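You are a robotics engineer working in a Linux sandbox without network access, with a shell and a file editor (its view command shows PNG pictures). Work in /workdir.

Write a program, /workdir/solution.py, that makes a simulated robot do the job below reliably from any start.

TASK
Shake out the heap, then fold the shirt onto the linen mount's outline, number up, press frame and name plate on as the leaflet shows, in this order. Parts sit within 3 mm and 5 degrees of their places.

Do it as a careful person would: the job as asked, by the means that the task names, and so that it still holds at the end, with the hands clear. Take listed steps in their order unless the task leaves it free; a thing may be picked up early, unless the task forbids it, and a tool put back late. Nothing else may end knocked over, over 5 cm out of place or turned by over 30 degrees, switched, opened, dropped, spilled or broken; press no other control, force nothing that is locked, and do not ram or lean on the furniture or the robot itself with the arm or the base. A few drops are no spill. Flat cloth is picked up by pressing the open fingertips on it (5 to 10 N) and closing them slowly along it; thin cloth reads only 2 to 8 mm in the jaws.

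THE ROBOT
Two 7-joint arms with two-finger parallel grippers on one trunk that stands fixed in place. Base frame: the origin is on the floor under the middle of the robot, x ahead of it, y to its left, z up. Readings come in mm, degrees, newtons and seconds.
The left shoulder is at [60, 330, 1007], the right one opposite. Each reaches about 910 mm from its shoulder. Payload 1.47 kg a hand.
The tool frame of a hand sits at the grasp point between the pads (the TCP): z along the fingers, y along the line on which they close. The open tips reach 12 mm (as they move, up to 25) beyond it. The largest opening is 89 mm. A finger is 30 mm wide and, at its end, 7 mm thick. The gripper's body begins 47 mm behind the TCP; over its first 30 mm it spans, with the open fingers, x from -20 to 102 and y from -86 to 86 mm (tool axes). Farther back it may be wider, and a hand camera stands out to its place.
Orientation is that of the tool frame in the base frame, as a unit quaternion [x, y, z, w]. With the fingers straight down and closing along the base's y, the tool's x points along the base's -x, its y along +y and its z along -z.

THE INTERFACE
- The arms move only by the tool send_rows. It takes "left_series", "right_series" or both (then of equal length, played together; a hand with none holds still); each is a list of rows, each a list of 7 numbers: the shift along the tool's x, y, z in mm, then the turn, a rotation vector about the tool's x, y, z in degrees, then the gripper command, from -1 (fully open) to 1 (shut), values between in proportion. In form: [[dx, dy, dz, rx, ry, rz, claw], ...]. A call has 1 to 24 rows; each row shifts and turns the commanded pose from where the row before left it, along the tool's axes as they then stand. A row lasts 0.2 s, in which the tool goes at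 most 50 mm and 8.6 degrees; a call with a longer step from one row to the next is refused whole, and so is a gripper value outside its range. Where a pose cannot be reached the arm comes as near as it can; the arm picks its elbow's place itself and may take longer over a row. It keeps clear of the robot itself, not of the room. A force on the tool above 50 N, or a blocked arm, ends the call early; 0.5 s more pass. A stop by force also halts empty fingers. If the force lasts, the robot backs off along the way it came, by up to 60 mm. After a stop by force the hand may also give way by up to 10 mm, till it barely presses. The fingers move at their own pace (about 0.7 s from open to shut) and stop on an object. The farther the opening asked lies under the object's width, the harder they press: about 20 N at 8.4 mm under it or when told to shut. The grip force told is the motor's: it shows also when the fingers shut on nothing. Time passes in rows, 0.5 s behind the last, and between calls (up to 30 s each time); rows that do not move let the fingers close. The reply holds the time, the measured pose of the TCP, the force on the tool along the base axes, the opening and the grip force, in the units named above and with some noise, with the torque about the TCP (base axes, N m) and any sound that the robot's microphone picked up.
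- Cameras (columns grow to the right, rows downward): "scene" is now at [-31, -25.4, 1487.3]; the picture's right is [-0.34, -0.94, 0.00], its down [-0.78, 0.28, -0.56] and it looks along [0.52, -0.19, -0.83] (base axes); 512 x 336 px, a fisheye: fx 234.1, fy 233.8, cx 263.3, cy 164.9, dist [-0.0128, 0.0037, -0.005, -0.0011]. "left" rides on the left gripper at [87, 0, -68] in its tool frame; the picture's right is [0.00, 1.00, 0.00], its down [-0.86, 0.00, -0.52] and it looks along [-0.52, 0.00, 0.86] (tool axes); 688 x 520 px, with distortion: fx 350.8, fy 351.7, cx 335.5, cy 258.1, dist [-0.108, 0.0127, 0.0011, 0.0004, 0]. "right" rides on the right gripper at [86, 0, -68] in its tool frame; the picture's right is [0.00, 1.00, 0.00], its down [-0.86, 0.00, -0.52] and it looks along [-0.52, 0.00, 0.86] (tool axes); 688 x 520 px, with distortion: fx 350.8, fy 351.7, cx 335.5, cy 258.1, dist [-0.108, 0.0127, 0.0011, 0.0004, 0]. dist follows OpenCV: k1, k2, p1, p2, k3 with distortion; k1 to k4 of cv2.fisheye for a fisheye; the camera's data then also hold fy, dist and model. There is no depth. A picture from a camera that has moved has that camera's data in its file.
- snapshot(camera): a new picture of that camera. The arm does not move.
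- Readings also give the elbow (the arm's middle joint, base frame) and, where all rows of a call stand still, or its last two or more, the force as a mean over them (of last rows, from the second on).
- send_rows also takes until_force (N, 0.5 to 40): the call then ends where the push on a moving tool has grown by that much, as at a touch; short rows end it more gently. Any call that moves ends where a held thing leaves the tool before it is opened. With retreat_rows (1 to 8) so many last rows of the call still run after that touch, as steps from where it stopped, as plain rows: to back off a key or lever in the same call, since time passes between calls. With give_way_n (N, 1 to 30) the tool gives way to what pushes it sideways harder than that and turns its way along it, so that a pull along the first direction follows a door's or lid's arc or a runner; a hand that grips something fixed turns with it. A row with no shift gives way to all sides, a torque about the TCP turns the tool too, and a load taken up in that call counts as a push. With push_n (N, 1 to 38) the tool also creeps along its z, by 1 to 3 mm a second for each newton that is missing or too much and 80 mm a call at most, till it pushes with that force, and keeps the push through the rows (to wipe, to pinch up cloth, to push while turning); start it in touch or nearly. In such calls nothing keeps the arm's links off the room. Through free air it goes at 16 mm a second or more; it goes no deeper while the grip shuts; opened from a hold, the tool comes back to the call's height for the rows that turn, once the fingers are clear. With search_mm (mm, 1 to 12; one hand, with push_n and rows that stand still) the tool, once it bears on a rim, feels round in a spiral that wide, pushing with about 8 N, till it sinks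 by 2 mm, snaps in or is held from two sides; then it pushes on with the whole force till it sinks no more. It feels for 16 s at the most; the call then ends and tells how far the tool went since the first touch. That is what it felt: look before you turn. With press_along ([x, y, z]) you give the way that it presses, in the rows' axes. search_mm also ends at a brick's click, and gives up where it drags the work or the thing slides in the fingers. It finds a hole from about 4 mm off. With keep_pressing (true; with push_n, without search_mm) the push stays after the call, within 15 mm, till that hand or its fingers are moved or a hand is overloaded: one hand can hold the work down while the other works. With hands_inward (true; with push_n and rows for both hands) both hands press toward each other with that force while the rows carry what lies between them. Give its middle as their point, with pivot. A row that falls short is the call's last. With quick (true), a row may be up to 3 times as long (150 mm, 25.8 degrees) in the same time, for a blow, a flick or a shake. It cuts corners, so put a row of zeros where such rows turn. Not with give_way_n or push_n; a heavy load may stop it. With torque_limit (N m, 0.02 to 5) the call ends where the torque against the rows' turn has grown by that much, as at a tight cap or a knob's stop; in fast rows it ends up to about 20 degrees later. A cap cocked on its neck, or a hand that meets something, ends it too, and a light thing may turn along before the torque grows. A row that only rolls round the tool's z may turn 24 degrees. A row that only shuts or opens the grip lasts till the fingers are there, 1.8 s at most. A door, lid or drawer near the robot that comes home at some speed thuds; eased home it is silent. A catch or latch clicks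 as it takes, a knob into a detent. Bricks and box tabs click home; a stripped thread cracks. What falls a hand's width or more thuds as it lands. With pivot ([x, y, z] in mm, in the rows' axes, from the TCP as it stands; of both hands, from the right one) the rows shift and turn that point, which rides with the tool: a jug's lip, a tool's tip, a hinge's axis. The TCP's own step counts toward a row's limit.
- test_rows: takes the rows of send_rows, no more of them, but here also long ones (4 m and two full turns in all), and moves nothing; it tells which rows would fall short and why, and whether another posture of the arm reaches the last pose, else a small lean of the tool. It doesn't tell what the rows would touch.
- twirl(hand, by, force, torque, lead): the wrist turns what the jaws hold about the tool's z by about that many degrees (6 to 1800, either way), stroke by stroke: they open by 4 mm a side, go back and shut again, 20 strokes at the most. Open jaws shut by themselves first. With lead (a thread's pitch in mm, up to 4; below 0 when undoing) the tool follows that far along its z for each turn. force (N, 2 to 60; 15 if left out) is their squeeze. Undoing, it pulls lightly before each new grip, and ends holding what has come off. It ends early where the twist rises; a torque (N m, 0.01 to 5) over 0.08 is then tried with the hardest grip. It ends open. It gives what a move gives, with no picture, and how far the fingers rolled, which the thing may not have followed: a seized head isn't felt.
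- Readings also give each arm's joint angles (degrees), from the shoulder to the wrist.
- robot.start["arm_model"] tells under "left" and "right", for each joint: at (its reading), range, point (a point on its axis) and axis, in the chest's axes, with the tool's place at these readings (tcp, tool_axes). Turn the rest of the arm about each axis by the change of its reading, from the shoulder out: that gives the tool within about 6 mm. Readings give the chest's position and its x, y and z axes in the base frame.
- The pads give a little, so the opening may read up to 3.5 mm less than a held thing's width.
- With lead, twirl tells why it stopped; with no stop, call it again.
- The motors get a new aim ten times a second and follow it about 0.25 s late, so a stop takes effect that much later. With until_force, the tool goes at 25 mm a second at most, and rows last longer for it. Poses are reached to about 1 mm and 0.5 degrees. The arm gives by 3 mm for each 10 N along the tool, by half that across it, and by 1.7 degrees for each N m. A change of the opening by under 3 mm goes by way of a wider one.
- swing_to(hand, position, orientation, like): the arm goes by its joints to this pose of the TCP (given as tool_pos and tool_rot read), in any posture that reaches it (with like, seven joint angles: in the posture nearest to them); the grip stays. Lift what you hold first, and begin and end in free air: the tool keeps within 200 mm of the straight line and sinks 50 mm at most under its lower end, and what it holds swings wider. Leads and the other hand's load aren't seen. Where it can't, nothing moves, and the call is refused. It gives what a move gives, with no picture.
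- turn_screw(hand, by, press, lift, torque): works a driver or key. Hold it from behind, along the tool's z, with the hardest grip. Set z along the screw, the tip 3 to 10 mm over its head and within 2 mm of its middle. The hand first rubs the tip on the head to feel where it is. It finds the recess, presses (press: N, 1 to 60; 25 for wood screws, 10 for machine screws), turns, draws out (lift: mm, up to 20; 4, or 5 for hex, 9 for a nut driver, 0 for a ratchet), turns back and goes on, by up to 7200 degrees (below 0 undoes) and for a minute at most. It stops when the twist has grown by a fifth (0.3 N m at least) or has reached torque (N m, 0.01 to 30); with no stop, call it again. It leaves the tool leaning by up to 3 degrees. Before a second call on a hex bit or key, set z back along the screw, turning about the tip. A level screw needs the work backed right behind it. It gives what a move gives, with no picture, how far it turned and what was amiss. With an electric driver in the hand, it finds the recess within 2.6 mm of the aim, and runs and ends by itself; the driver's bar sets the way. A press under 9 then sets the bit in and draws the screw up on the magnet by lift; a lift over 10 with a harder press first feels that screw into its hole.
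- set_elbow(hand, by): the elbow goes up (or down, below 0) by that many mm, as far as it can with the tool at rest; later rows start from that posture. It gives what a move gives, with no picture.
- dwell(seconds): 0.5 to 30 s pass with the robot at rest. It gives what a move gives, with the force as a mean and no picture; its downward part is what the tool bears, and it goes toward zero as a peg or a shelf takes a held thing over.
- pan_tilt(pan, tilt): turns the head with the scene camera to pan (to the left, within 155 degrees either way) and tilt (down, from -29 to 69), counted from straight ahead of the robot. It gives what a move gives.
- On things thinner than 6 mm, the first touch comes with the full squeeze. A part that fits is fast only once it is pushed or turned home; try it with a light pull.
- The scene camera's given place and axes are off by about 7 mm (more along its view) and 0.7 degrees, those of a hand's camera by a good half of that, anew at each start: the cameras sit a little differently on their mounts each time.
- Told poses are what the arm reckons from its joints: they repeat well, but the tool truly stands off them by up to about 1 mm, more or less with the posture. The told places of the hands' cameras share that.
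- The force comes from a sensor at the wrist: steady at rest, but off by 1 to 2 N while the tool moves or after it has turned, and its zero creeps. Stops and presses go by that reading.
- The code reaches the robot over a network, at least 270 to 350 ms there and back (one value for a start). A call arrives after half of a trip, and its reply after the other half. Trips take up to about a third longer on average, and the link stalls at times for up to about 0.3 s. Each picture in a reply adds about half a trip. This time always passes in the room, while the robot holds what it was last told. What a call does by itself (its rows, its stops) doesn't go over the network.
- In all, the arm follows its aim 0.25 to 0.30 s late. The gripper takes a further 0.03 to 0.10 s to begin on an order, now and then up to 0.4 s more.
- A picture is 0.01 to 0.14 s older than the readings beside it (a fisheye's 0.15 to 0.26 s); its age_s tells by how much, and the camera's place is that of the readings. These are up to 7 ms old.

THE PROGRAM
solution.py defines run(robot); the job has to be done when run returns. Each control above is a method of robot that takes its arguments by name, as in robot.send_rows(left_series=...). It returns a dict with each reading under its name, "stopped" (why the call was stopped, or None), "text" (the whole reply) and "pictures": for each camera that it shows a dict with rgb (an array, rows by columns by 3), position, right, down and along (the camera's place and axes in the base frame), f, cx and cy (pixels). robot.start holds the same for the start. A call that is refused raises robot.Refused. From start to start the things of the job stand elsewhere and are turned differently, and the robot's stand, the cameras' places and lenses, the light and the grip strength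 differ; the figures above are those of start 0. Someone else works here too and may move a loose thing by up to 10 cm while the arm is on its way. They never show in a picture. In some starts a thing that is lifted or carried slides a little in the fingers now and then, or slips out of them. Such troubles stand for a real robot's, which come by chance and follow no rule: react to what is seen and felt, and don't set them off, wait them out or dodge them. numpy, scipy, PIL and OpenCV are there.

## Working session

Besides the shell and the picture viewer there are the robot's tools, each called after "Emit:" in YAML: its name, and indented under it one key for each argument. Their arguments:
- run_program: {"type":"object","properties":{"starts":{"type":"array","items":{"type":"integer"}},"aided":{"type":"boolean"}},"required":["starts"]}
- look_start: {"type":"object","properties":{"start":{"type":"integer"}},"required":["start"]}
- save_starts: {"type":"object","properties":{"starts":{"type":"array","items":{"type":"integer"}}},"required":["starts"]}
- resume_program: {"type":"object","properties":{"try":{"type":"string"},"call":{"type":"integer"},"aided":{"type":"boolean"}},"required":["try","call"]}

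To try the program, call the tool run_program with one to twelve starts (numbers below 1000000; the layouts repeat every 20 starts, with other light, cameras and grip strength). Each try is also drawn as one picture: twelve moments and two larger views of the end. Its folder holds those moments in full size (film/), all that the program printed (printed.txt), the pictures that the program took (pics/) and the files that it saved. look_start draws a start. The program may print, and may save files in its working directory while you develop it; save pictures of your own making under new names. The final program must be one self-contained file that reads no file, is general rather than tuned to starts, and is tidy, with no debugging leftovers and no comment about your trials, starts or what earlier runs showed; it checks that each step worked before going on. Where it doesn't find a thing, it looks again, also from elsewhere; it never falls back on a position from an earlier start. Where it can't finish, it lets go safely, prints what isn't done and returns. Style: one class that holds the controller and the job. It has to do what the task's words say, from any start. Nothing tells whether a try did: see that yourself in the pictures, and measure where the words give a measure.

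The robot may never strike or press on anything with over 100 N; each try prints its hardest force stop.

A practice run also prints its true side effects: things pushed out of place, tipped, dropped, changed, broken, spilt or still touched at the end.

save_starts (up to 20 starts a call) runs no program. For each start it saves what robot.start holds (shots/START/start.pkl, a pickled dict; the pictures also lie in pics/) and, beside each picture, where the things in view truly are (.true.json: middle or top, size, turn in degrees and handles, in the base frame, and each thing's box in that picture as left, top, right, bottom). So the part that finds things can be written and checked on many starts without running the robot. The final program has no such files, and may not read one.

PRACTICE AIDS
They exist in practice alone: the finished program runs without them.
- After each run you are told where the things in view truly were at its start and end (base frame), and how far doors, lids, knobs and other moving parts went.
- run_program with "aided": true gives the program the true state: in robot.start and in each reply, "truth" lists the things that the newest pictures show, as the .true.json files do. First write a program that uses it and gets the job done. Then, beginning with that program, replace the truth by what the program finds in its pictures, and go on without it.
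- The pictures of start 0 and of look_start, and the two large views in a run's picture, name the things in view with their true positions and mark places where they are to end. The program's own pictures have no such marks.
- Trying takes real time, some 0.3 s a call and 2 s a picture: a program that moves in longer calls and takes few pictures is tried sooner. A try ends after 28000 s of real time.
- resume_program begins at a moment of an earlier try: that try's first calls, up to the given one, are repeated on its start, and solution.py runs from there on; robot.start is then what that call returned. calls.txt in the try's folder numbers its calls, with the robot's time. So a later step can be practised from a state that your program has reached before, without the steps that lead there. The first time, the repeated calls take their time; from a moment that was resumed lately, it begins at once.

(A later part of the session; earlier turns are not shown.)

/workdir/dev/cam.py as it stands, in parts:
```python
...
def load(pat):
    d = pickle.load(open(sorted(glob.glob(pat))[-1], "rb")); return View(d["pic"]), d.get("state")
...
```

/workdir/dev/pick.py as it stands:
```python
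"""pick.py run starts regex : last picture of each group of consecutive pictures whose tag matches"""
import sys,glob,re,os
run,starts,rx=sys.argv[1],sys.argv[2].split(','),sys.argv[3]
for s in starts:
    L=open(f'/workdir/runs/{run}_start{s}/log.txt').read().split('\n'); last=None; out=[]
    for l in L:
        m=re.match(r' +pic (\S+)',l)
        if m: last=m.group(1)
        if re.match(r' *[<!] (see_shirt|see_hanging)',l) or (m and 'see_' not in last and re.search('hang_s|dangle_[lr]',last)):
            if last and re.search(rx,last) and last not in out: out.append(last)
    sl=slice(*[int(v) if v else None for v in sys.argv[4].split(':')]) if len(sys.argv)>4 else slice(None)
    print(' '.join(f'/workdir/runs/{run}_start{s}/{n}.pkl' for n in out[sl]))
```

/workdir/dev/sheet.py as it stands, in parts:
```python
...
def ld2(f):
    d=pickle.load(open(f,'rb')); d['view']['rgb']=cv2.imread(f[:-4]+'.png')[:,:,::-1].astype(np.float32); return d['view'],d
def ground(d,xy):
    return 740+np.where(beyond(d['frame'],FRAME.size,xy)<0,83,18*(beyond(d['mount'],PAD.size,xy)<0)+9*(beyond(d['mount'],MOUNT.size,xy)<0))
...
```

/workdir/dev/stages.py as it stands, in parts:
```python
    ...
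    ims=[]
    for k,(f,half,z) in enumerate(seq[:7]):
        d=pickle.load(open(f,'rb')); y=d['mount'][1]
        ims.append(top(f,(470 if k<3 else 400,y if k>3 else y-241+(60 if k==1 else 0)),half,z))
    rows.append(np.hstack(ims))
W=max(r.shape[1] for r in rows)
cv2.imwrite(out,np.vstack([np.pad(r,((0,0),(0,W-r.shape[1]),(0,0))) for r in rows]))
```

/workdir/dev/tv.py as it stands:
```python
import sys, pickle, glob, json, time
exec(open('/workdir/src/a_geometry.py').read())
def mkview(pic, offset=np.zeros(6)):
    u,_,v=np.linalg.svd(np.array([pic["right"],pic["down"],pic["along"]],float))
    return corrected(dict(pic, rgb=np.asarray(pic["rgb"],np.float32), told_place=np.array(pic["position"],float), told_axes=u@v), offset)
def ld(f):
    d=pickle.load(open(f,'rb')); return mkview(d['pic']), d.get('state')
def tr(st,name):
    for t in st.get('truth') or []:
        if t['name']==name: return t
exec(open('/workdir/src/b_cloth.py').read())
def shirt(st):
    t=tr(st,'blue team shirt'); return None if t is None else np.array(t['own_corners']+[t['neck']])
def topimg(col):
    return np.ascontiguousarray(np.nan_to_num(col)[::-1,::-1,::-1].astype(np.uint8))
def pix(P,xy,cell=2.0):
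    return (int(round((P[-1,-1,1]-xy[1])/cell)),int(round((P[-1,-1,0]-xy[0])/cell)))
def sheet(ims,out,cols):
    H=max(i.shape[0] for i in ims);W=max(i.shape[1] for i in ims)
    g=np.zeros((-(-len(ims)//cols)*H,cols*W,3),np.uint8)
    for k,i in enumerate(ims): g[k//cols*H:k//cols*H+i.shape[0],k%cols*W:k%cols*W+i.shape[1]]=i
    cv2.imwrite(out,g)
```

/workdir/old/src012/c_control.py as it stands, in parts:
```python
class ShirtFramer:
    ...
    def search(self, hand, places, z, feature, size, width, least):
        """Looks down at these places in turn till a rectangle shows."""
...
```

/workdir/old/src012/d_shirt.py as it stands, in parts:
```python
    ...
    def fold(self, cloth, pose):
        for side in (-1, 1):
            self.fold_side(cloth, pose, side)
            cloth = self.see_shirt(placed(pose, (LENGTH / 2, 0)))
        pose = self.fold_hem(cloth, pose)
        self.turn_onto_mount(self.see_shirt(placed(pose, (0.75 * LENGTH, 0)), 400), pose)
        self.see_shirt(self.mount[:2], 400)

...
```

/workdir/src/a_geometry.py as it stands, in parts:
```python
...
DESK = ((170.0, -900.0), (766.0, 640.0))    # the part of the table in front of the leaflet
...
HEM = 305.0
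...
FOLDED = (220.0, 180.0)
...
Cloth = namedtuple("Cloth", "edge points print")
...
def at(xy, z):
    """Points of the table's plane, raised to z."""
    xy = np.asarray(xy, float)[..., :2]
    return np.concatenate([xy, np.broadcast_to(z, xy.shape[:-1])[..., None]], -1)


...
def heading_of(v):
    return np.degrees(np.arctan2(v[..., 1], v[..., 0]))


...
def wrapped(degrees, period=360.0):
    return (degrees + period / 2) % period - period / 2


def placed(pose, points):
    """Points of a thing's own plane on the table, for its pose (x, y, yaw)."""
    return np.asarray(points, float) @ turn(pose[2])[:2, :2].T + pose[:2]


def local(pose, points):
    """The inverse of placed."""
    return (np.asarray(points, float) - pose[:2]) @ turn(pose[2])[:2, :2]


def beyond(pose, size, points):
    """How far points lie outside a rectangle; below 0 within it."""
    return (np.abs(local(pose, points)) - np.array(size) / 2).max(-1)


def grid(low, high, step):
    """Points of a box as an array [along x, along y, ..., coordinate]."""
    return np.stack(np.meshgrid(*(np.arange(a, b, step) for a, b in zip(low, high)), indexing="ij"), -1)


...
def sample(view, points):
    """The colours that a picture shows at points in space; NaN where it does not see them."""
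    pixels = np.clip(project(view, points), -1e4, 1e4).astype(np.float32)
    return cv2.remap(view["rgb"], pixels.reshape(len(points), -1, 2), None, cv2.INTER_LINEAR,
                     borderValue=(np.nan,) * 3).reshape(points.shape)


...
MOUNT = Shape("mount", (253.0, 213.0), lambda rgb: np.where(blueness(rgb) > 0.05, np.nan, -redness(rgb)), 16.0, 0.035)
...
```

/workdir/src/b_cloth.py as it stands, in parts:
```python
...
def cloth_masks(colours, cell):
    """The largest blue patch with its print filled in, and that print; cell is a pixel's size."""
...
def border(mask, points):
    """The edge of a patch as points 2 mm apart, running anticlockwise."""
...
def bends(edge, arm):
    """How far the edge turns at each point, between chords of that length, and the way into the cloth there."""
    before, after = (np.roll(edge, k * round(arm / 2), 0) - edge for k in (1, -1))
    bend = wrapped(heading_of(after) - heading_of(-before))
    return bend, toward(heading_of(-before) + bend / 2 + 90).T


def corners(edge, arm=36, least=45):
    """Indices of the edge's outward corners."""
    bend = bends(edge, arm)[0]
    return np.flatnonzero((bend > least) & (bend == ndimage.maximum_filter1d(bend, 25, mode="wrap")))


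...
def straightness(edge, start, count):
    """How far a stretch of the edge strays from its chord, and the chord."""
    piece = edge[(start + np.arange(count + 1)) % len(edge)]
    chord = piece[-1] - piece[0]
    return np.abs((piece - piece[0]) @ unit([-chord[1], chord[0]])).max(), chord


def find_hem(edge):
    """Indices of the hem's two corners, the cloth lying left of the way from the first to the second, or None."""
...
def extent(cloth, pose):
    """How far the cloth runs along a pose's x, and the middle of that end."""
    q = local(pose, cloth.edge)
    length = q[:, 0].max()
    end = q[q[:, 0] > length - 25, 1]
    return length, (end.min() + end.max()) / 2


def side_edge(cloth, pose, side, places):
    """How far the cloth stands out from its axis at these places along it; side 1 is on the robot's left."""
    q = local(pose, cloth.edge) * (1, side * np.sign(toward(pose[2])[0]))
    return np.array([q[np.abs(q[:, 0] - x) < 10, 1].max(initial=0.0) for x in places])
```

View /tmp/a.png

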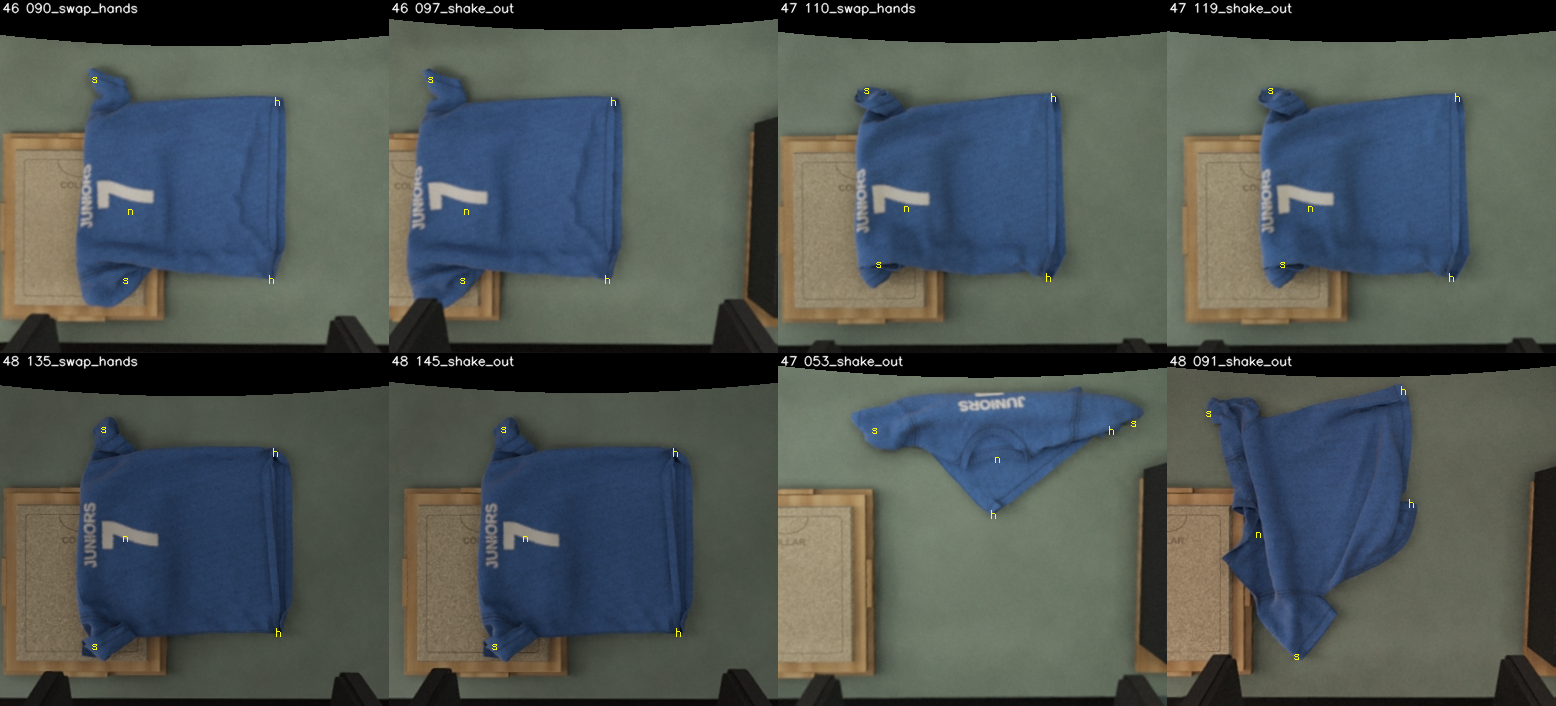

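```bash
cd /workdir; cat > /tmp/h.py <<'EOF'
import sys; sys.argv=['x']
exec(open('/workdir/dev/sheet.py').read().split("if __name__")[0])
def trace(f,th=3):
    v,d=ld2(f); xy=v['place'][:2]
    P=grid(np.maximum(xy-450,DESK[0]),np.minimum(xy+450,DESK[1]),2.0)
    c,p=cloth_masks(sample(v,at(P,ground(d,P)+th)),2.0)
    return (Cloth(border(c,P),P[c],P[p]) if c.sum()>400 else None),d
EOF
cat > /tmp/h2.py <<'EOF'
exec(open('/tmp/h.py').read())
for p in '46/p090 47/p110 48/p135 47/p053'.split():
    f=glob.glob(f'/workdir/runs/014_start{p}_*.pkl')[0]; c,d=trace(f); edge=c.edge
    print(p, shirt(d)[:2,:2].tolist(), [(edge[i].round().tolist(), round(bends(edge,36)[0][i])) for i in corners(edge)], find_hem(edge))
    for first in corners(edge):
        for second in corners(edge):
            stray, chord = straightness(edge, first, (second - first) % len(edge)); short=HEM-np.linalg.norm(chord)
            if stray<30 and abs(short)<70:
                sides = [straightness(edge, first - 70, 70), straightness(edge, second, 70)]
                bend = [wrapped(k * (heading_of(side) - heading_of(chord))) for k, (_, side) in zip((-1, 1), sides)]
                print('   ',edge[first].round(),edge[second].round(),round(stray),round(short),np.round(bend),[round(s[0]) for s in sides])
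EOF
python3 /tmp/h2.py
```

```text
46/p090 [[291.0, -167.0], [593.0, -177.0]] [([295.0, -172.0], 76), ([598.0, -187.0], 72), ([631.0, 82.0], 53), ([647.0, 141.0], 122), ([261.0, 132.0], 64)] (np.int64(150), np.int64(304))
    [ 295. -172.] [ 598. -187.] 17 2 [91. 92.] [2, 6]
47/p110 [[293.0, -162.0], [599.0, -171.0]] [([293.0, -166.0], 72), ([603.0, -176.0], 72), ([613.0, 159.0], 101), ([289.0, 126.0], 89)] None
    [ 293. -166.] [ 603. -176.] 25 -5 [92. 95.] [10, 6]
    [ 603. -176.] [613. 159.] 28 -30 [84. 95.] [6, 9]
    [613. 159.] [289. 126.] 20 -20 [107.  91.] [14, 27]
48/p135 [[291.0, -73.0], [596.0, -69.0]] [([289.0, -79.0], 79), ([594.0, -84.0], 52), ([655.0, 218.0], 98), ([265.0, 246.0], 86)] None
    [289. -79.] [594. -84.] 18 0 [89. 85.] [4, 9]
    [265. 246.] [289. -79.] 22 -21 [90. 78.] [9, 10]
47/p053 [[634.0, -387.0], [491.0, -186.0]] [([666.0, -441.0], 117), ([661.0, 52.0], 100), ([494.0, -184.0], 68)] (np.int64(573), np.int64(157))
    [661.  52.] [ 494. -184.] 25 16 [130.  71.] [6, 4]
    [ 494. -184.] [ 666. -441.] 12 -4 [ 79. 130.] [5, 12]
```

```bash
cd /workdir; cat > dev/seq.py <<'EOF'
"""seq.py run : the shake-out's steps of each start"""
import sys,re,glob
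for f in sorted(glob.glob(f'/workdir/runs/{sys.argv[1]}_start*/log.txt'),key=lambda f:int(re.search(r'start(\d+)',f).group(1))):
    out=[]; real=0
    for l in open(f):
        m=re.search(r'real=(\d+)',l)
        if m: real=int(m.group(1))
        l=l.strip()
        for rx,fmt in ((r'> untangle','| U'),(r'< dangle = (\d+)',r'\1'),(r'< far_corners = \(','| C'),(r'< hang_by_hem = True','H+'),(r'< hang_by_hem = False','H-'),(r'> swap_hands','swap'),(r'> lay_face_down','lay'),
                       (r'< shake_out',f'FLAT@{real}'),(r'! (untangle|stretch_and_lay|hang_by_hem|swap_hands|pinch_pair|lay_face_down|turn_sleeves_back|fold_side|tuck_in|fold_hem|lay_on_mount|mount_shirt|fit_frame|fit_plate): (.{0,45})',r'![\1: \2]'),
                       (r'> fold_side','side'),(r'> fold_hem',f'hem@{real}'),(r'> lay_on_mount',f'mount@{real}'),(r'> fit_frame',f'frame@{real}'),(r'> fit_plate',f'plate@{real}'),(r'> press_plate','press'),(r'> shift_plate','shift'),(r'REQUIRE FAILED (.*)',r'(REQ \1)'),(r'TIME CAP','CAP'),(r'Traceback','CRASH'),(r'> (nudge|tuck|smooth)\w*',r'\1')):
            m=re.match(rx,l)
            if m: out.append(m.expand(fmt))
    print(re.search(r'start(\d+)',f).group(1),' '.join(out),f'END@{real}')
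EOF
python3 dev/seq.py 014 | sed 's/ tuck//g'; python3 dev/seq.py 012 | sed 's/ tuck//g'
```

```text
40 | U 344 509 | C H- lay H- lay FLAT@1967 side side hem@2664 mount@2982 mount@3487 mount@3749 (REQ the fold came apart) ![mount_shirt: the shirt does not lie within the outline] frame@3974 plate@4164 ![fit_plate: the name plate's pins do not find their holes] plate@4383 END@4468
41 | U 359 410 404 398 446 H- lay FLAT@2262 side side hem@3016 mount@3237 frame@3639 plate@3768 END@3868
42 | U 461 H+ swap H- lay FLAT@1499 side side hem@1963 mount@2308 mount@2793 mount@3235 frame@3567 plate@3702 END@3792
45 | U 368 413 386 338 380 | C | C | U 455 | U 470 | C H- lay H- lay CAP END@4530
46 | U 404 401 401 473 | C H+ swap ![swap_hands: the hem is not seen] | U 464 | C H+ swap H- lay FLAT@3513 side side hem@4194 mount@4464 CAP END@4541
47 | U 365 434 H- lay | U 506 | C H+ swap ![swap_hands: the hem is not seen] | U 512 | C H+ swap H- lay FLAT@3814 side side hem@4284 mount@4485 CAP END@4529
48 | U 410 431 | C H+ swap H- lay | U 434 | C H+ swap ![swap_hands: the hem is not seen] | U 488 | U 449 | U 437 | C CAP END@4519
49 | U 416 470 | C H+ swap H- lay H- lay FLAT@2025 side side hem@2754 mount@2982 mount@3329 (REQ the fold came apart) mount@3661 (REQ the fold came apart) ![mount_shirt: the shirt does not lie within the outline] frame@3856 ![fit_frame: the frame does not click home] frame@4211 CAP END@4507
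51 | U 434 | C H+ swap H- lay FLAT@1708 side side hem@2416 mount@2683 mount@3080 (REQ the fold came apart) mount@3329 (REQ the fold came apart) ![mount_shirt: the shirt does not lie within the outline] frame@3566 ![fit_frame: the frame stands on something] frame@3764 ![fit_frame: the frame is not found] frame@3818 ![fit_frame: the frame is not found] frame@3869 ![fit_frame: the frame is not found] END@3921
53 | U 416 416 485 H+ swap H- lay FLAT@1843 side side hem@2542 mount@2869 frame@3177 ![fit_frame: the frame does not click home] frame@3390 ![fit_frame: the frame is not found] frame@3473 ![fit_frame: the frame is not found] frame@3550 ![fit_frame: the frame is not found] END@3627
56 | U 473 | C H+ swap H+ lay FLAT@1639 side side hem@2260 mount@2623 mount@3046 mount@3371 frame@3601 plate@3728 END@3802
59 | U 389 497 | C H+ swap H- lay FLAT@1875 side side hem@2564 mount@2874 mount@3217 mount@3557 frame@3803 ![fit_frame: the fingers missed the frame's rail] frame@3893 plate@3984 ![fit_plate: stopped in row 7 (right hand): the held thing] plate@4035 ![fit_plate: stopped in row 8 (right hand): the held thing] plate@4082 ![fit_plate: the fingers missed the name plate] plate@4128 ![fit_plate: the fingers missed the name plate] END@4169
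0 | U 266 464 H- lay FLAT@1259 side side hem@1715 END@2204
1 | U 437 H- lay FLAT@1335 side ![fold_side: the fingers closed on nothing] | U 467 ![pinch_pair: the fingers closed on nothing] | U 443 H- lay FLAT@2845 side side hem@3206 END@3565
2 | U 464 H+ swap H+ lay FLAT@1512 side ![fold_side: a place was out of reach] CRASH CRASH END@1521
5 | U 380 338 344 386 458 H+ swap H- lay FLAT@2426 side side ![fold_side: the fingers closed on nothing] | U 437 H- lay FLAT@3256 side ![fold_side: stopped in row 9 (right hand): the force on t] FLAT@3276 side ![fold_side: stopped in row 9 (right hand): the force on t] FLAT@3295 side ![fold_side: stopped in row 9 (right hand): the force on t] FLAT@3316 side ![fold_side: stopped in row 9 (right hand): the force on t] FLAT@3336 side ![fold_side: stopped in row 9 (right hand): the force on t] END@3350
6 | U 434 H+ swap H- lay FLAT@1491 side side ![fold_side: the fingers closed on nothing] | U 458 | U 422 419 431 H- lay FLAT@3212 side ![fold_side: a place was out of reach] CRASH CRASH END@3219
7 | U 386 389 344 413 | U 374 434 H+ swap ![swap_hands: a place was out of reach] | U 521 H- lay FLAT@3014 side ![fold_side: the fingers closed on nothing] | U 509 | U 479 H- lay FLAT@4209 side ![fold_side: the fingers closed on nothing] | U CAP END@4510
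8 | U 401 257 416 476 H+ swap H- lay FLAT@2336 side ![fold_side: a place was out of reach] CRASH CRASH END@2473
9 | U 443 H+ swap H+ lay FLAT@1631 side side hem@2127 END@2475
11 | U 422 470 H+ swap H- lay FLAT@1814 side ![fold_side: a place was out of reach] CRASH CRASH END@1825
13 | U 365 326 347 476 H+ swap H- lay FLAT@2105 side side ![fold_side: the fingers closed on nothing] | U 452 H+ swap ![swap_hands: a place was out of reach] | U ![untangle: stopped in row 6 (left hand): the held thing ] | U ![untangle: stopped in row 7 (left hand): the held thing ] | U ![untangle: stopped in row 6 (left hand): the held thing ] | U ![untangle: stopped in row 9 (left hand): the held thing ] END@3422
16 CRASH END@59
19 | U 440 H+ swap H- lay FLAT@1699 side ![fold_side: stopped in row 9 (right hand): the force on t] CRASH CRASH END@1726
```

```bash
cd /workdir; python3 dev/sheet.py /tmp/a.png 7 3.0 $(python3 dev/pick.py 014 45,48,47,46 'shake_out|swap' | tr '\n' ' ' | cut -d' ' -f1-42)
```

```text
(no output)
```

View /tmp/a.png

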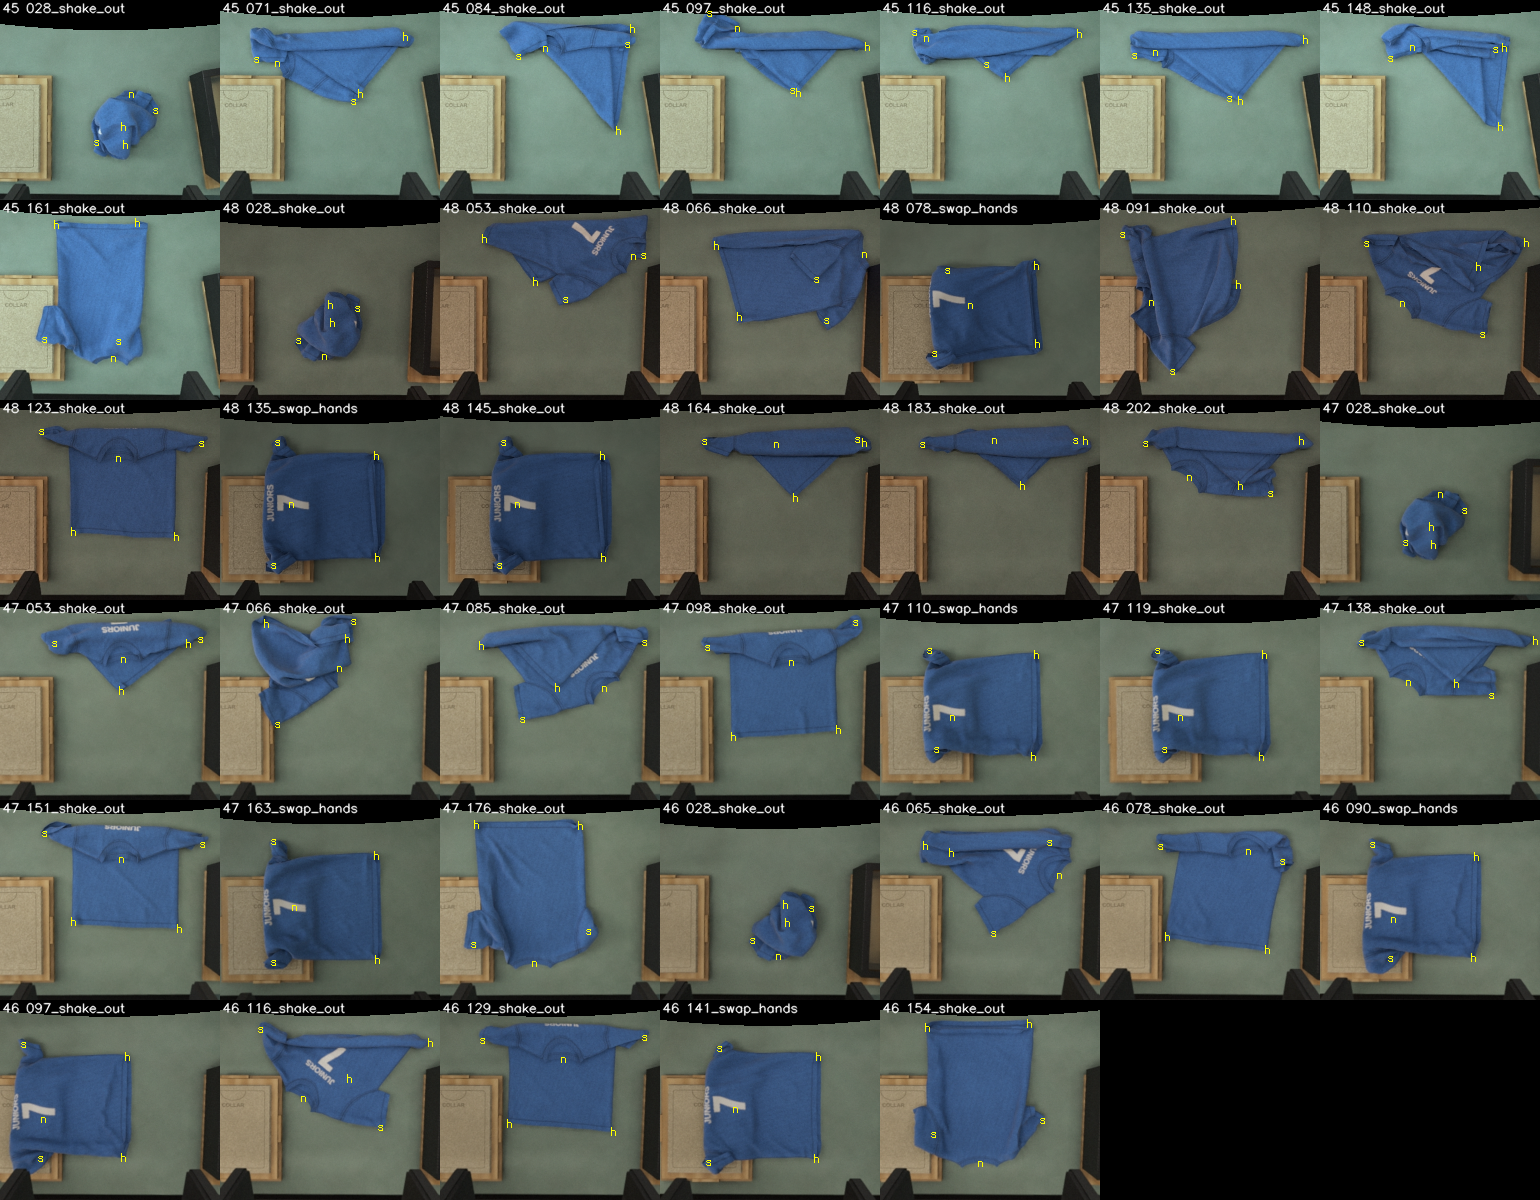

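```bash
cd /workdir; cat > /tmp/h3.py <<'EOF'
exec(open('/tmp/h.py').read())
import subprocess
from multiprocessing import Pool
fs=[]
for run in ('010','011','012','014'):
    st=[re_.split('start')[-1] for re_ in glob.glob(f'/workdir/runs/{run}_start*')]
    try: fs+=subprocess.run(['python3','dev/pick.py',run,','.join(st),'shake_out|swap'],capture_output=True,text=True).stdout.split()
    except Exception as e: print(e)
def job(f):
    try: c,d=trace(f)
    except Exception as e: return None
    return None if c is None or shirt(d) is None else (f,c,shirt(d))
D=[r for r in map(job,fs) if r]
pickle.dump([(f,tuple(c),s) for f,c,s in D],open('/tmp/hems.pkl','wb')); print(len(fs),len(D))
EOF
python3 /tmp/h3.py; cat > /tmp/h4.py <<'EOF'
exec(open('/tmp/h.py').read())
D=pickle.load(open('/tmp/hems.pkl','rb'))
rows=[]
for f,c,s in D:
    edge=c[0]; best=None
    for first in corners(edge,36,35):
        for second in corners(edge,36,35):
            stray, chord = straightness(edge, first, (second - first) % len(edge)); short=HEM-np.linalg.norm(chord)
            if stray<45 and -40<short<70:
                sides = [straightness(edge, first - 70, 70), straightness(edge, second, 70)]
                bend = [wrapped(k * (heading_of(side) - heading_of(chord))) for k, (_, side) in zip((-1, 1), sides)]
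                P=edge[[first,second]]; e=min(np.linalg.norm(P-s[:2,:2],axis=1).max(),np.linalg.norm(P-s[1::-1,:2],axis=1).max())
                old=find_hem(edge); old=old is not None and abs(old[0]-first)<5 and abs(old[1]-second)<5
                faults=sorted(2*a+abs(b-90) for (a,_),b in zip(sides,bend))
                rows.append((e<45,old,f[14:31].replace('_start',' '),round(e),round(stray),round(short),np.round(bend).tolist(),[round(x[0]) for x in sides],np.round(faults).tolist(),round(stray+abs(short)/2+faults[0]+faults[1]/2),round(len(c[1])*4/100)))
for r in sorted(rows,key=lambda r:r[-2]):
    if r[-2]>38 and (r[-2]<85 or r[0]): print(*r)
print(sum(r[0] for r in rows if r[-2]<=38), sum(not r[0] for r in rows if r[-2]<=38))
EOF
python3 /tmp/h4.py
```

```text
167 167
True True 012 5/p147_s 14 14 22 [79.0, 92.0] [4, 1] [4.0, 20.0] 39 1245
True True 012 5/p153_s 14 14 22 [79.0, 92.0] [4, 2] [5.0, 20.0] 40 1246
True False 014 48/p135_ 15 18 0 [89.0, 85.0] [4, 9] [9.0, 24.0] 40 1148
True True 012 5/p141_s 13 15 22 [79.0, 92.0] [3, 2] [6.0, 18.0] 41 1245
True True 012 5/p159_s 14 14 22 [79.0, 92.0] [4, 2] [5.0, 20.0] 41 1246
True True 014 53/p084_ 18 17 -17 [87.0, 95.0] [4, 3] [10.0, 11.0] 41 1390
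True False 012 13/p069_ 14 21 -13 [86.0, 94.0] [2, 3] [8.0, 11.0] 42 1409
True True 014 49/p089_ 3 12 6 [86.0, 92.0] [10, 6] [14.0, 24.0] 42 1219
True True 012 5/p135_s 15 13 24 [79.0, 92.0] [4, 3] [9.0, 18.0] 43 1243
False False 014 49/p076_ 323 9 -33 [91.0, 94.0] [5, 5] [11.0, 14.0] 43 971
True False 014 42/p070_ 20 13 6 [82.0, 89.0] [15, 3] [7.0, 39.0] 43 1373
True True 014 56/p072_ 8 12 17 [81.0, 91.0] [9, 5] [10.0, 27.0] 44 1060
True False 012 8/p077_s 13 18 9 [84.0, 88.0] [7, 7] [15.0, 21.0] 48 1415
True False 014 42/p070_ 21 28 -13 [86.0, 94.0] [2, 3] [8.0, 10.0] 48 1373
False True 014 48/p078_ 294 10 1 [94.0, 82.0] [10, 14] [23.0, 36.0] 51 888
True True 012 5/p128_s 11 16 19 [100.0, 83.0] [6, 4] [15.0, 22.0] 52 1184
True False 014 47/p119_ 7 23 -5 [91.0, 95.0] [10, 5] [16.0, 21.0] 52 1000
True True 012 9/p059_s 14 5 20 [83.0, 85.0] [14, 8] [21.0, 35.0] 54 1380
True True 014 56/p085_ 20 6 20 [82.0, 87.0] [15, 8] [19.0, 39.0] 54 1377
False False 014 42/p057_ 318 19 -19 [89.0, 82.0] [7, 5] [15.0, 19.0] 54 1119
False False 014 56/p072_ 312 16 -14 [84.0, 87.0] [5, 15] [16.0, 33.0] 55 1060
True False 014 47/p110_ 7 25 -5 [92.0, 95.0] [10, 6] [17.0, 22.0] 56 1001
False False 012 2/p059_s 314 14 -32 [83.0, 71.0] [3, 4] [14.0, 26.0] 57 1326
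False False 014 59/p078_ 304 18 1 [86.0, 85.0] [19, 8] [20.0, 42.0] 59 1017
False False 014 47/p163_ 319 22 -18 [88.0, 84.0] [7, 10] [15.0, 26.0] 59 1079
True False 012 7/p135_s 24 19 -12 [100.0, 108.0] [6, 4] [22.0, 26.0] 60 987
True False 012 1/p065_s 9 20 5 [105.0, 96.0] [7, 8] [22.0, 29.0] 60 1014
False False 012 19/p052_ 308 23 -8 [82.0, 91.0] [5, 18] [17.0, 37.0] 63 1031
True False 014 48/p066_ 21 9 47 [98.0, 79.0] [7, 5] [20.0, 22.0] 63 1071
False False 012 5/p076_s 308 33 -2 [85.0, 91.0] [6, 12] [17.0, 25.0] 64 994
False False 014 48/p145_ 317 23 -19 [89.0, 77.0] [7, 10] [15.0, 33.0] 64 1147
False False 014 49/p076_ 306 34 -5 [82.0, 92.0] [5, 10] [17.0, 22.0] 65 971
False False 014 53/p071_ 312 31 -8 [86.0, 83.0] [6, 9] [16.0, 26.0] 65 1107
False False 012 13/p055_ 298 24 39 [75.0, 95.0] [3, 3] [12.0, 22.0] 66 1003
False False 012 0/p050_s 297 22 0 [68.0, 78.0] [14, 3] [19.0, 50.0] 66 1129
True False 012 8/p077_s 19 5 31 [78.0, 85.0] [22, 7] [18.0, 56.0] 66 1415
False False 012 6/p052_s 304 38 0 [78.0, 95.0] [4, 7] [18.0, 20.0] 67 1004
False False 012 19/p059_ 326 17 -35 [84.0, 69.0] [4, 7] [14.0, 36.0] 67 1320
False False 014 48/p135_ 320 22 -21 [90.0, 78.0] [9, 10] [18.0, 33.0] 67 1148
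False False 012 19/p052_ 293 27 18 [92.0, 76.0] [7, 9] [17.0, 31.0] 68 1031
False False 012 6/p074_s 344 19 -37 [81.0, 67.0] [3, 4] [16.0, 31.0] 69 874
False True 014 47/p053_ 63 12 -4 [79.0, 130.0] [5, 12] [22.0, 64.0] 69 551
False False 012 9/p052_s 333 26 -30 [83.0, 101.0] [5, 8] [17.0, 27.0] 71 967
False False 012 1/p045_s 302 28 17 [102.0, 77.0] [11, 2] [18.0, 34.0] 71 977
False False 014 53/p071_ 318 19 -19 [81.0, 94.0] [10, 12] [28.0, 29.0] 71 1107
True False 012 7/p207_s 28 32 -6 [106.0, 106.0] [3, 6] [23.0, 29.0] 72 984
False False 014 47/p110_ 330 28 -30 [84.0, 95.0] [6, 9] [18.0, 22.0] 72 1001
True False 014 48/p078_ 20 11 45 [81.0, 93.0] [11, 10] [24.0, 30.0] 72 888
False False 014 47/p119_ 331 26 -31 [84.0, 95.0] [7, 10] [19.0, 26.0] 73 1000
True False 012 13/p092_ 18 22 52 [95.0, 111.0] [4, 3] [12.0, 27.0] 74 731
True False 014 45/p084_ 9 21 -7 [130.0, 96.0] [8, 7] [21.0, 57.0] 74 631
True True 014 45/p148_ 36 4 38 [122.0, 87.0] [19, 7] [16.0, 70.0] 74 589
False False 012 13/p062_ 309 27 -5 [76.0, 96.0] [11, 11] [28.0, 35.0] 75 1014
False False 014 49/p076_ 323 27 -13 [105.0, 92.0] [17, 7] [17.0, 48.0] 75 971
False False 014 51/p070_ 309 23 4 [78.0, 83.0] [14, 11] [30.0, 40.0] 75 1105
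False False 014 48/p078_ 320 18 36 [85.0, 90.0] [4, 24] [14.0, 48.0] 75 888
False False 014 48/p078_ 320 28 -29 [98.0, 91.0] [18, 4] [9.0, 45.0] 75 888
False False 012 6/p052_s 304 5 44 [68.0, 86.0] [21, 7] [17.0, 64.0] 76 1004
False False 012 2/p052_s 307 26 -4 [94.0, 74.0] [23, 4] [24.0, 50.0] 77 1084
False False 014 46/p141_ 312 23 21 [80.0, 74.0] [4, 17] [18.0, 50.0] 77 1087
False False 014 49/p089_ 332 14 -30 [62.0, 86.0] [22, 4] [12.0, 72.0] 77 1219
False False 014 56/p072_ 286 20 17 [79.0, 73.0] [12, 7] [31.0, 35.0] 77 1060
False False 012 8/p070_s 333 22 -35 [83.0, 103.0] [7, 11] [22.0, 35.0] 78 1020
False False 012 6/p052_s 335 26 -32 [85.0, 103.0] [7, 12] [18.0, 38.0] 79 1004
False False 012 13/p062_ 322 31 -23 [79.0, 93.0] [5, 15] [21.0, 33.0] 80 1014
False False 012 9/p052_s 295 10 38 [69.0, 86.0] [22, 8] [19.0, 64.0] 80 967
False False 012 7/p194_s 316 41 -31 [82.0, 77.0] [3, 3] [15.0, 19.0] 81 1338
False False 012 7/p207_s 313 42 -32 [85.0, 77.0] [4, 4] [14.0, 21.0] 82 984
False False 012 11/p058_ 340 23 -37 [84.0, 102.0] [4, 21] [13.0, 55.0] 83 1023
False False 012 5/p083_s 328 29 -20 [84.0, 59.0] [8, 7] [22.0, 45.0] 83 1301
False False 014 48/p091_ 333 31 -24 [90.0, 102.0] [13, 7] [26.0, 26.0] 83 1039
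False False 012 7/p122_s 315 30 -28 [74.0, 80.0] [14, 4] [18.0, 44.0] 84 1282
True False 012 13/p132_ 20 19 -5 [95.0, 69.0] [14, 26] [34.0, 73.0] 92 436
True False 012 13/p140_ 10 10 17 [95.0, 59.0] [20, 19] [44.0, 68.0] 96 454
True False 014 48/p164_ 25 29 32 [77.0, 119.0] [2, 21] [18.0, 71.0] 98 509
True False 012 1/p088_s 14 28 56 [116.0, 75.0] [9, 5] [24.0, 44.0] 101 748
True False 012 13/p148_ 19 8 12 [95.0, 71.0] [34, 21] [62.0, 74.0] 113 454
True False 012 1/p079_s 17 33 67 [112.0, 74.0] [16, 5] [27.0, 55.0] 120 745
True False 012 6/p088_s 11 22 65 [111.0, 64.0] [18, 7] [41.0, 56.0] 123 821
True False 014 45/p084_ 38 14 34 [126.0, 74.0] [8, 33] [53.0, 81.0] 124 631
True False 012 13/p156_ 19 11 15 [93.0, 73.0] [37, 26] [68.0, 78.0] 126 464
True False 014 45/p116_ 9 18 37 [61.0, 142.0] [11, 12] [52.0, 75.0] 126 494
True False 014 45/p135_ 5 31 40 [60.0, 125.0] [8, 14] [45.0, 63.0] 128 644
True False 014 48/p183_ 26 31 58 [69.0, 122.0] [5, 20] [32.0, 72.0] 128 454
True False 014 45/p071_ 28 20 54 [59.0, 119.0] [10, 22] [52.0, 74.0] 135 683
True False 014 45/p097_ 6 41 53 [63.0, 128.0] [9, 9] [46.0, 57.0] 141 520
True False 012 6/p096_s 11 17 60 [137.0, 36.0] [17, 26] [81.0, 107.0] 182 489
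67 0
```

```bash
cd /workdir; python3 - <<'EOF'
import re
s=open('dev/stages.py').read()
s=s.replace("for k,(f,half,z) in enumerate(seq[:7]):","for k,(f,half,z) in enumerate(seq[:int(os.environ.get('N',5))]):").replace("import sys,re,","import os,sys,re,")
s=s.replace("W=max(r.shape[1] for r in rows)\ncv2.imwrite(out,np.vstack([np.pad(r,((0,0),(0,W-r.shape[1]),(0,0))) for r in rows]))","sheet(rows,out,int(os.environ.get('COLS',2)))")
s=s.replace("    rows.append(np.hstack(ims))","    if ims: rows.append(np.hstack(ims))")
open('dev/stages.py','w').write(s)
EOF
python3 dev/stages.py 014 40,41,42,49,51,53,56,59 /tmp/a.png 1.75
```

```text
(no output)
```

View /tmp/a.png

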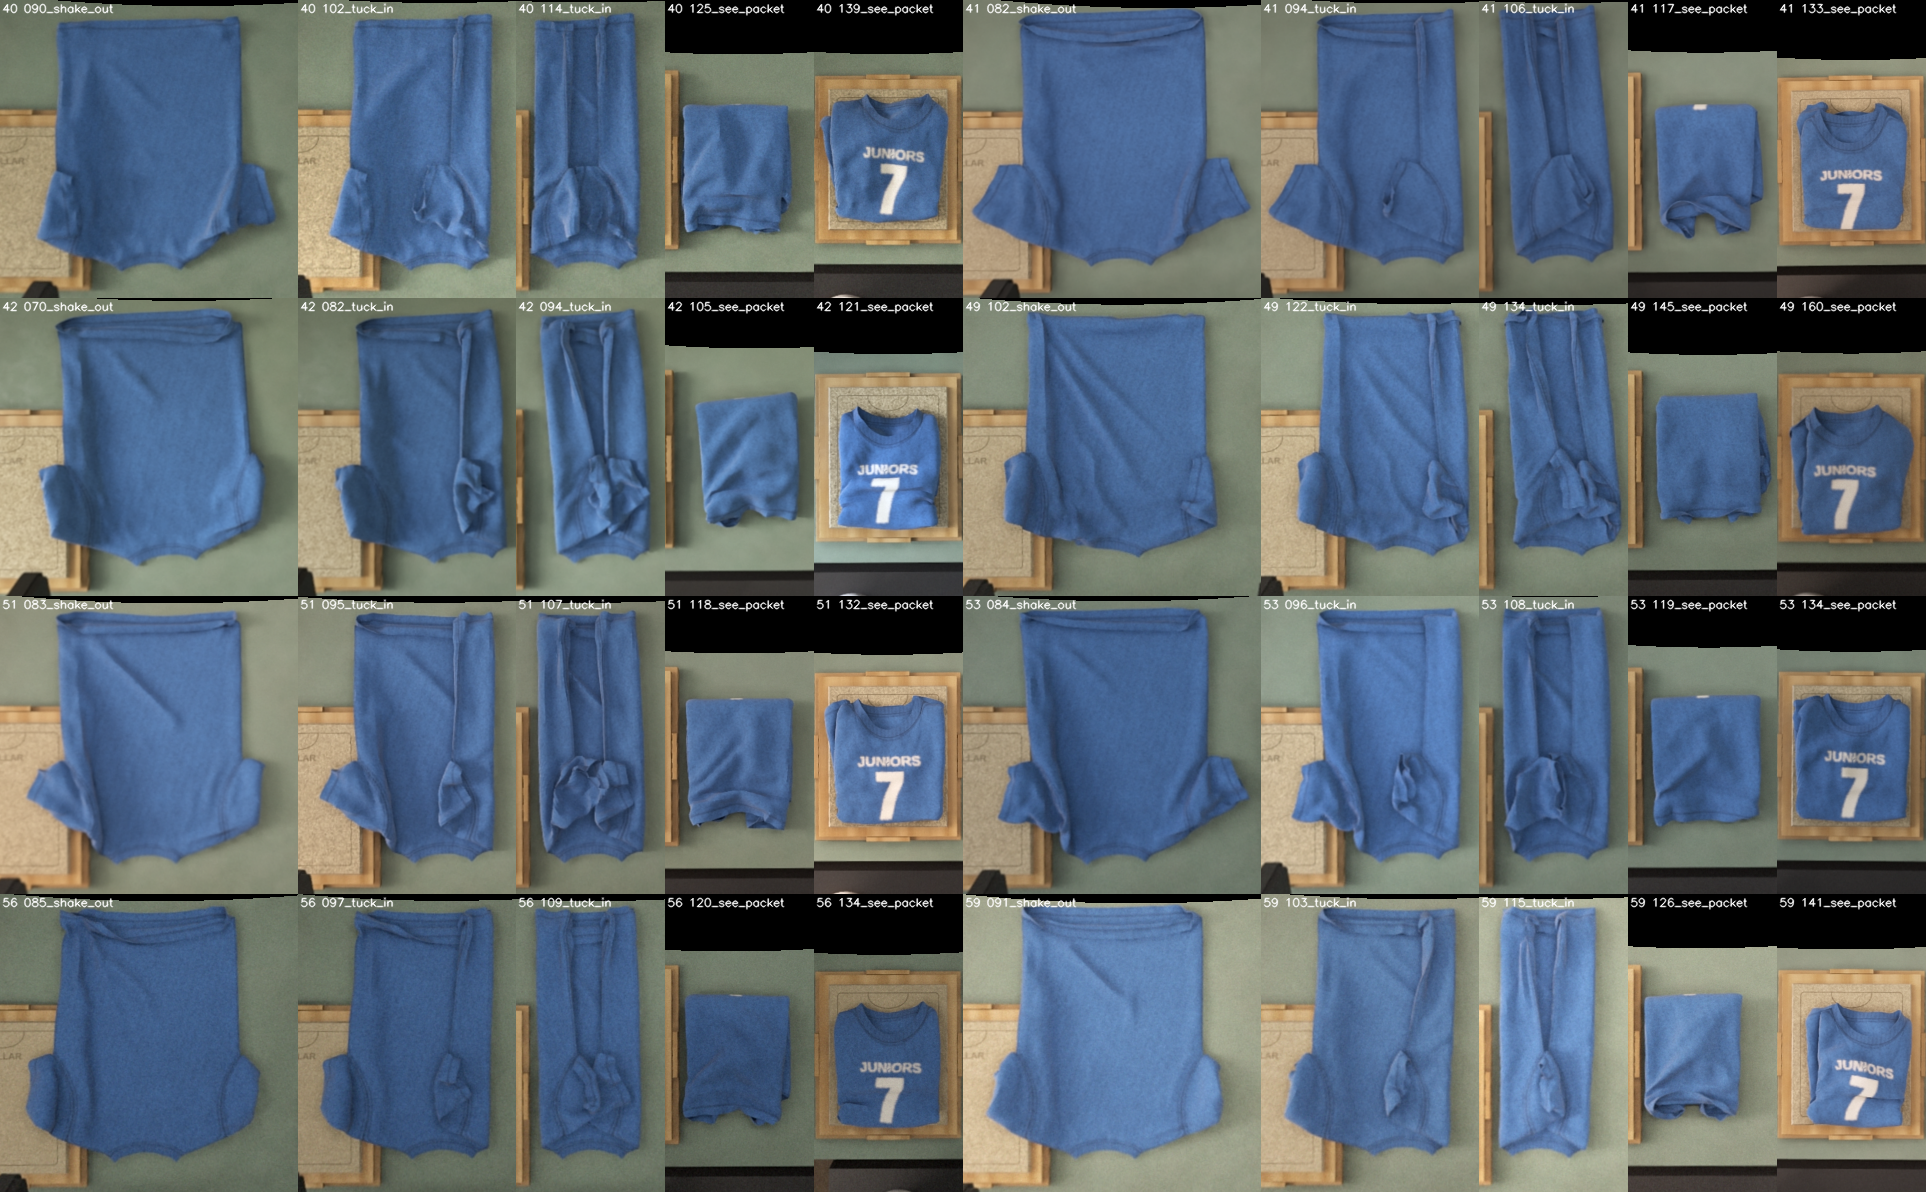

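```bash
cd /workdir; cat > dev/widths.py <<'EOF'
"""widths.py run : the strip's and the packet's sides"""
import sys,re
run=sys.argv[1]; exec(open('/tmp/h.py').read())
for f in sorted(glob.glob(f'/workdir/runs/{run}_start*/log.txt'),key=lambda f:int(re.search(r'start(\d+)',f).group(1))):
    L=open(f).read().split('\n'); dr=f[:-7]; last=None; pose=None; n=0
    for l in L:
        m=re.match(r' +pic (\S+)',l)
        if m: last=dr+m.group(1)+'.pkl'
        m=re.match(r' *< shake_out = .*\[(.*)\]',l)
        if m:
            pose=np.array(eval(m.group(1))); c,d=trace(last); ln=extent(c,pose)[0]; n=0; k=0
            print(dr[-3:-1],'flat  len %3d'%ln,*[side_edge(c,pose,s,ln-np.array([400,300,200,150,118,90,65,40])).round().astype(int) for s in (1,-1)])
        if re.match(r' *> fold_hem',l):
            c,d=trace(last,7); ln=extent(c,pose)[0]
            print('   strip len %3d'%ln,*[side_edge(c,pose,s,ln-np.array([400,300,200,150,118,90,65,40])).round().astype(int) for s in (1,-1)])
        m=re.match(r' *< see_packet = .*\[(.*)\],(.*),(.*)\)',l)
        if m and n<int(os.environ.get('N',2)) if (os:=__import__('os')) else 0:
            c,d=trace(last,12); n+=1; fold=np.array(eval(m.group(1)))
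            if n==1:
                ln=extent(c,fold)[0]; print('   packet    %3d'%ln,*[side_edge(c,fold,s,[20,60,100,140,170,195]).round().astype(int) for s in (1,-1)],'w',m.group(3))
            else:
                q=local(d['mount'],c.edge); pm=np.array([*placed(d['mount'],(-110,0)),d['mount'][2]])
                print('   MOUNT x',q[:,0].min().round(),q[:,0].max().round(),*[side_edge(c,pm,s,[20,60,100,140,170,195]).round().astype(int) for s in (1,-1)],'yaw',round(fold[2]-d['mount'][2],1),'out',beyond(d['mount'],FOLDED,c.edge).max().round())
EOF
cp /tmp/h.py dev/h.py; sed -i "s#/tmp/h.py#/workdir/dev/h.py#" dev/widths.py; python3 dev/widths.py 014
```

```text
40 flat  len 436 [159 156 147 158 164 172 175 145] [161 164 170 212 222 224 159 121]
   strip len 431 [94 93 94 95 95 97 97 97] [80 84 88 90 91 89 89 87]
   packet    221 [95 92 96 97 95 91] [89 92 94 97 96 83] w 187.9
   MOUNT x -109.0 112.0 [ 91  95 104 113 119 109] [ 85  91  95 100 103 103] yaw 1.0 out 29.0
41 flat  len 441 [161 160 152 214 238 232 184 144] [160 159 155 207 221 228 181 124]
   strip len 436 [92 88 86 86 85 86 85 84] [75 80 88 89 91 92 91 91]
   packet    228 [90 90 90 91 90 90] [87 90 91 91 89 67] w 180.1
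   MOUNT x -120.0 101.0 [82 84 86 87 93 90] [89 90 95 97 96 87] yaw -1.0 out 10.0
42 flat  len 437 [160 159 151 191 189 185 181 145] [160 160 162 182 182 176 172 150]
   strip len 432 [89 88 85 82 84 84 84 84] [78 85 84 83 84 82 80 79]
   packet    220 [89 87 84 83 84 83] [86 87 85 84 82 79] w 168.9
   MOUNT x -128.0 86.0 [84 83 84 86 84 76] [83 88 92 90 87 67] yaw -1.5 out 18.0
46 flat  len 436 [161 154 147 180 180 180 179 139] [160 154 142 194 176 161 142 121]
   strip len 427 [91 91 88 87 89 89 90 90] [85 94 96 99 98 95 91 86]
   packet    216 [99 97 97 93 88 88] [97 98 95 93 89 85] w 190.0
47 flat  len 440 [163 162 151 193 202 205 131 101] [159 158 154 170 180 184 172 149]
   strip len 433 [93 94 95 93 93 92 90 86] [77 80 84 87 88 88 89 87]
   packet    230 [92 93 92 89 86 85] [91 92 91 90 87 85] w 180.1
49 flat  len 418 [154 158 159 193 195 198 190 148] [154 151 148 156 159 160 162 159]
   strip len 416 [92 90 90 88 87 84 87 92] [78 84 90 94 95 96 95 94]
   packet    220 [94 96 97 98 98 95] [ 85  95 100 100  94  80] w 192.4
   MOUNT x -136.0 90.0 [ 92  96 100 107 105  72] [ 86  92 104 110  98  65] yaw 1.0 out 26.0
51 flat  len 433 [160 158 142 194 202 167 140 109] [159 158 159 195 192 190 187 156]
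   strip len 431 [93 92 93 93 94 92 90 87] [80 86 90 90 91 92 90 89]
   packet    227 [93 92 92 91 91 89] [93 93 92 91 89 83] w 182.5
   MOUNT x -118.0 104.0 [ 90  93  97 107 111 112] [95 95 98 97 97 96] yaw 2.8 out 22.0
53 flat  len 443 [164 156 140 179 187 193 135 102] [163 162 162 219 231 207 164 126]
   strip len 438 [93 93 94 93 93 91 92 86] [85 93 94 92 91 89 89 89]
   packet    223 [96 95 94 95 93 95] [97 96 94 93 92 88] w 188.1
   MOUNT x -114.0 106.0 [ 95  95  97 100 102 100] [ 97  97 101 101 100 100] yaw -0.1 out 12.0
56 flat  len 435 [153 155 156 193 195 198 187 148] [152 155 161 194 193 189 183 152]
   strip len 429 [96 93 90 88 87 87 85 85] [80 85 88 89 91 91 91 90]
   packet    226 [92 92 90 91 96 99] [91 90 91 90 90 74] w 181.1
   MOUNT x -129.0 90.0 [87 89 91 93 92 74] [87 89 91 89 87 82] yaw 0.9 out 19.0
59 flat  len 437 [156 156 152 187 189 199 194 155] [157 158 161 191 195 197 193 158]
   strip len 433 [91 90 90 88 89 89 88 90] [73 72 74 71 69 68 68 67]
   packet    216 [85 83 83 82 82 82] [85 83 83 84 80 80] w 165.3
   MOUNT x -130.0 87.0 [75 72 74 77 79 68] [ 91  96 102 105 105  83] yaw -2.6 out 20.0
```

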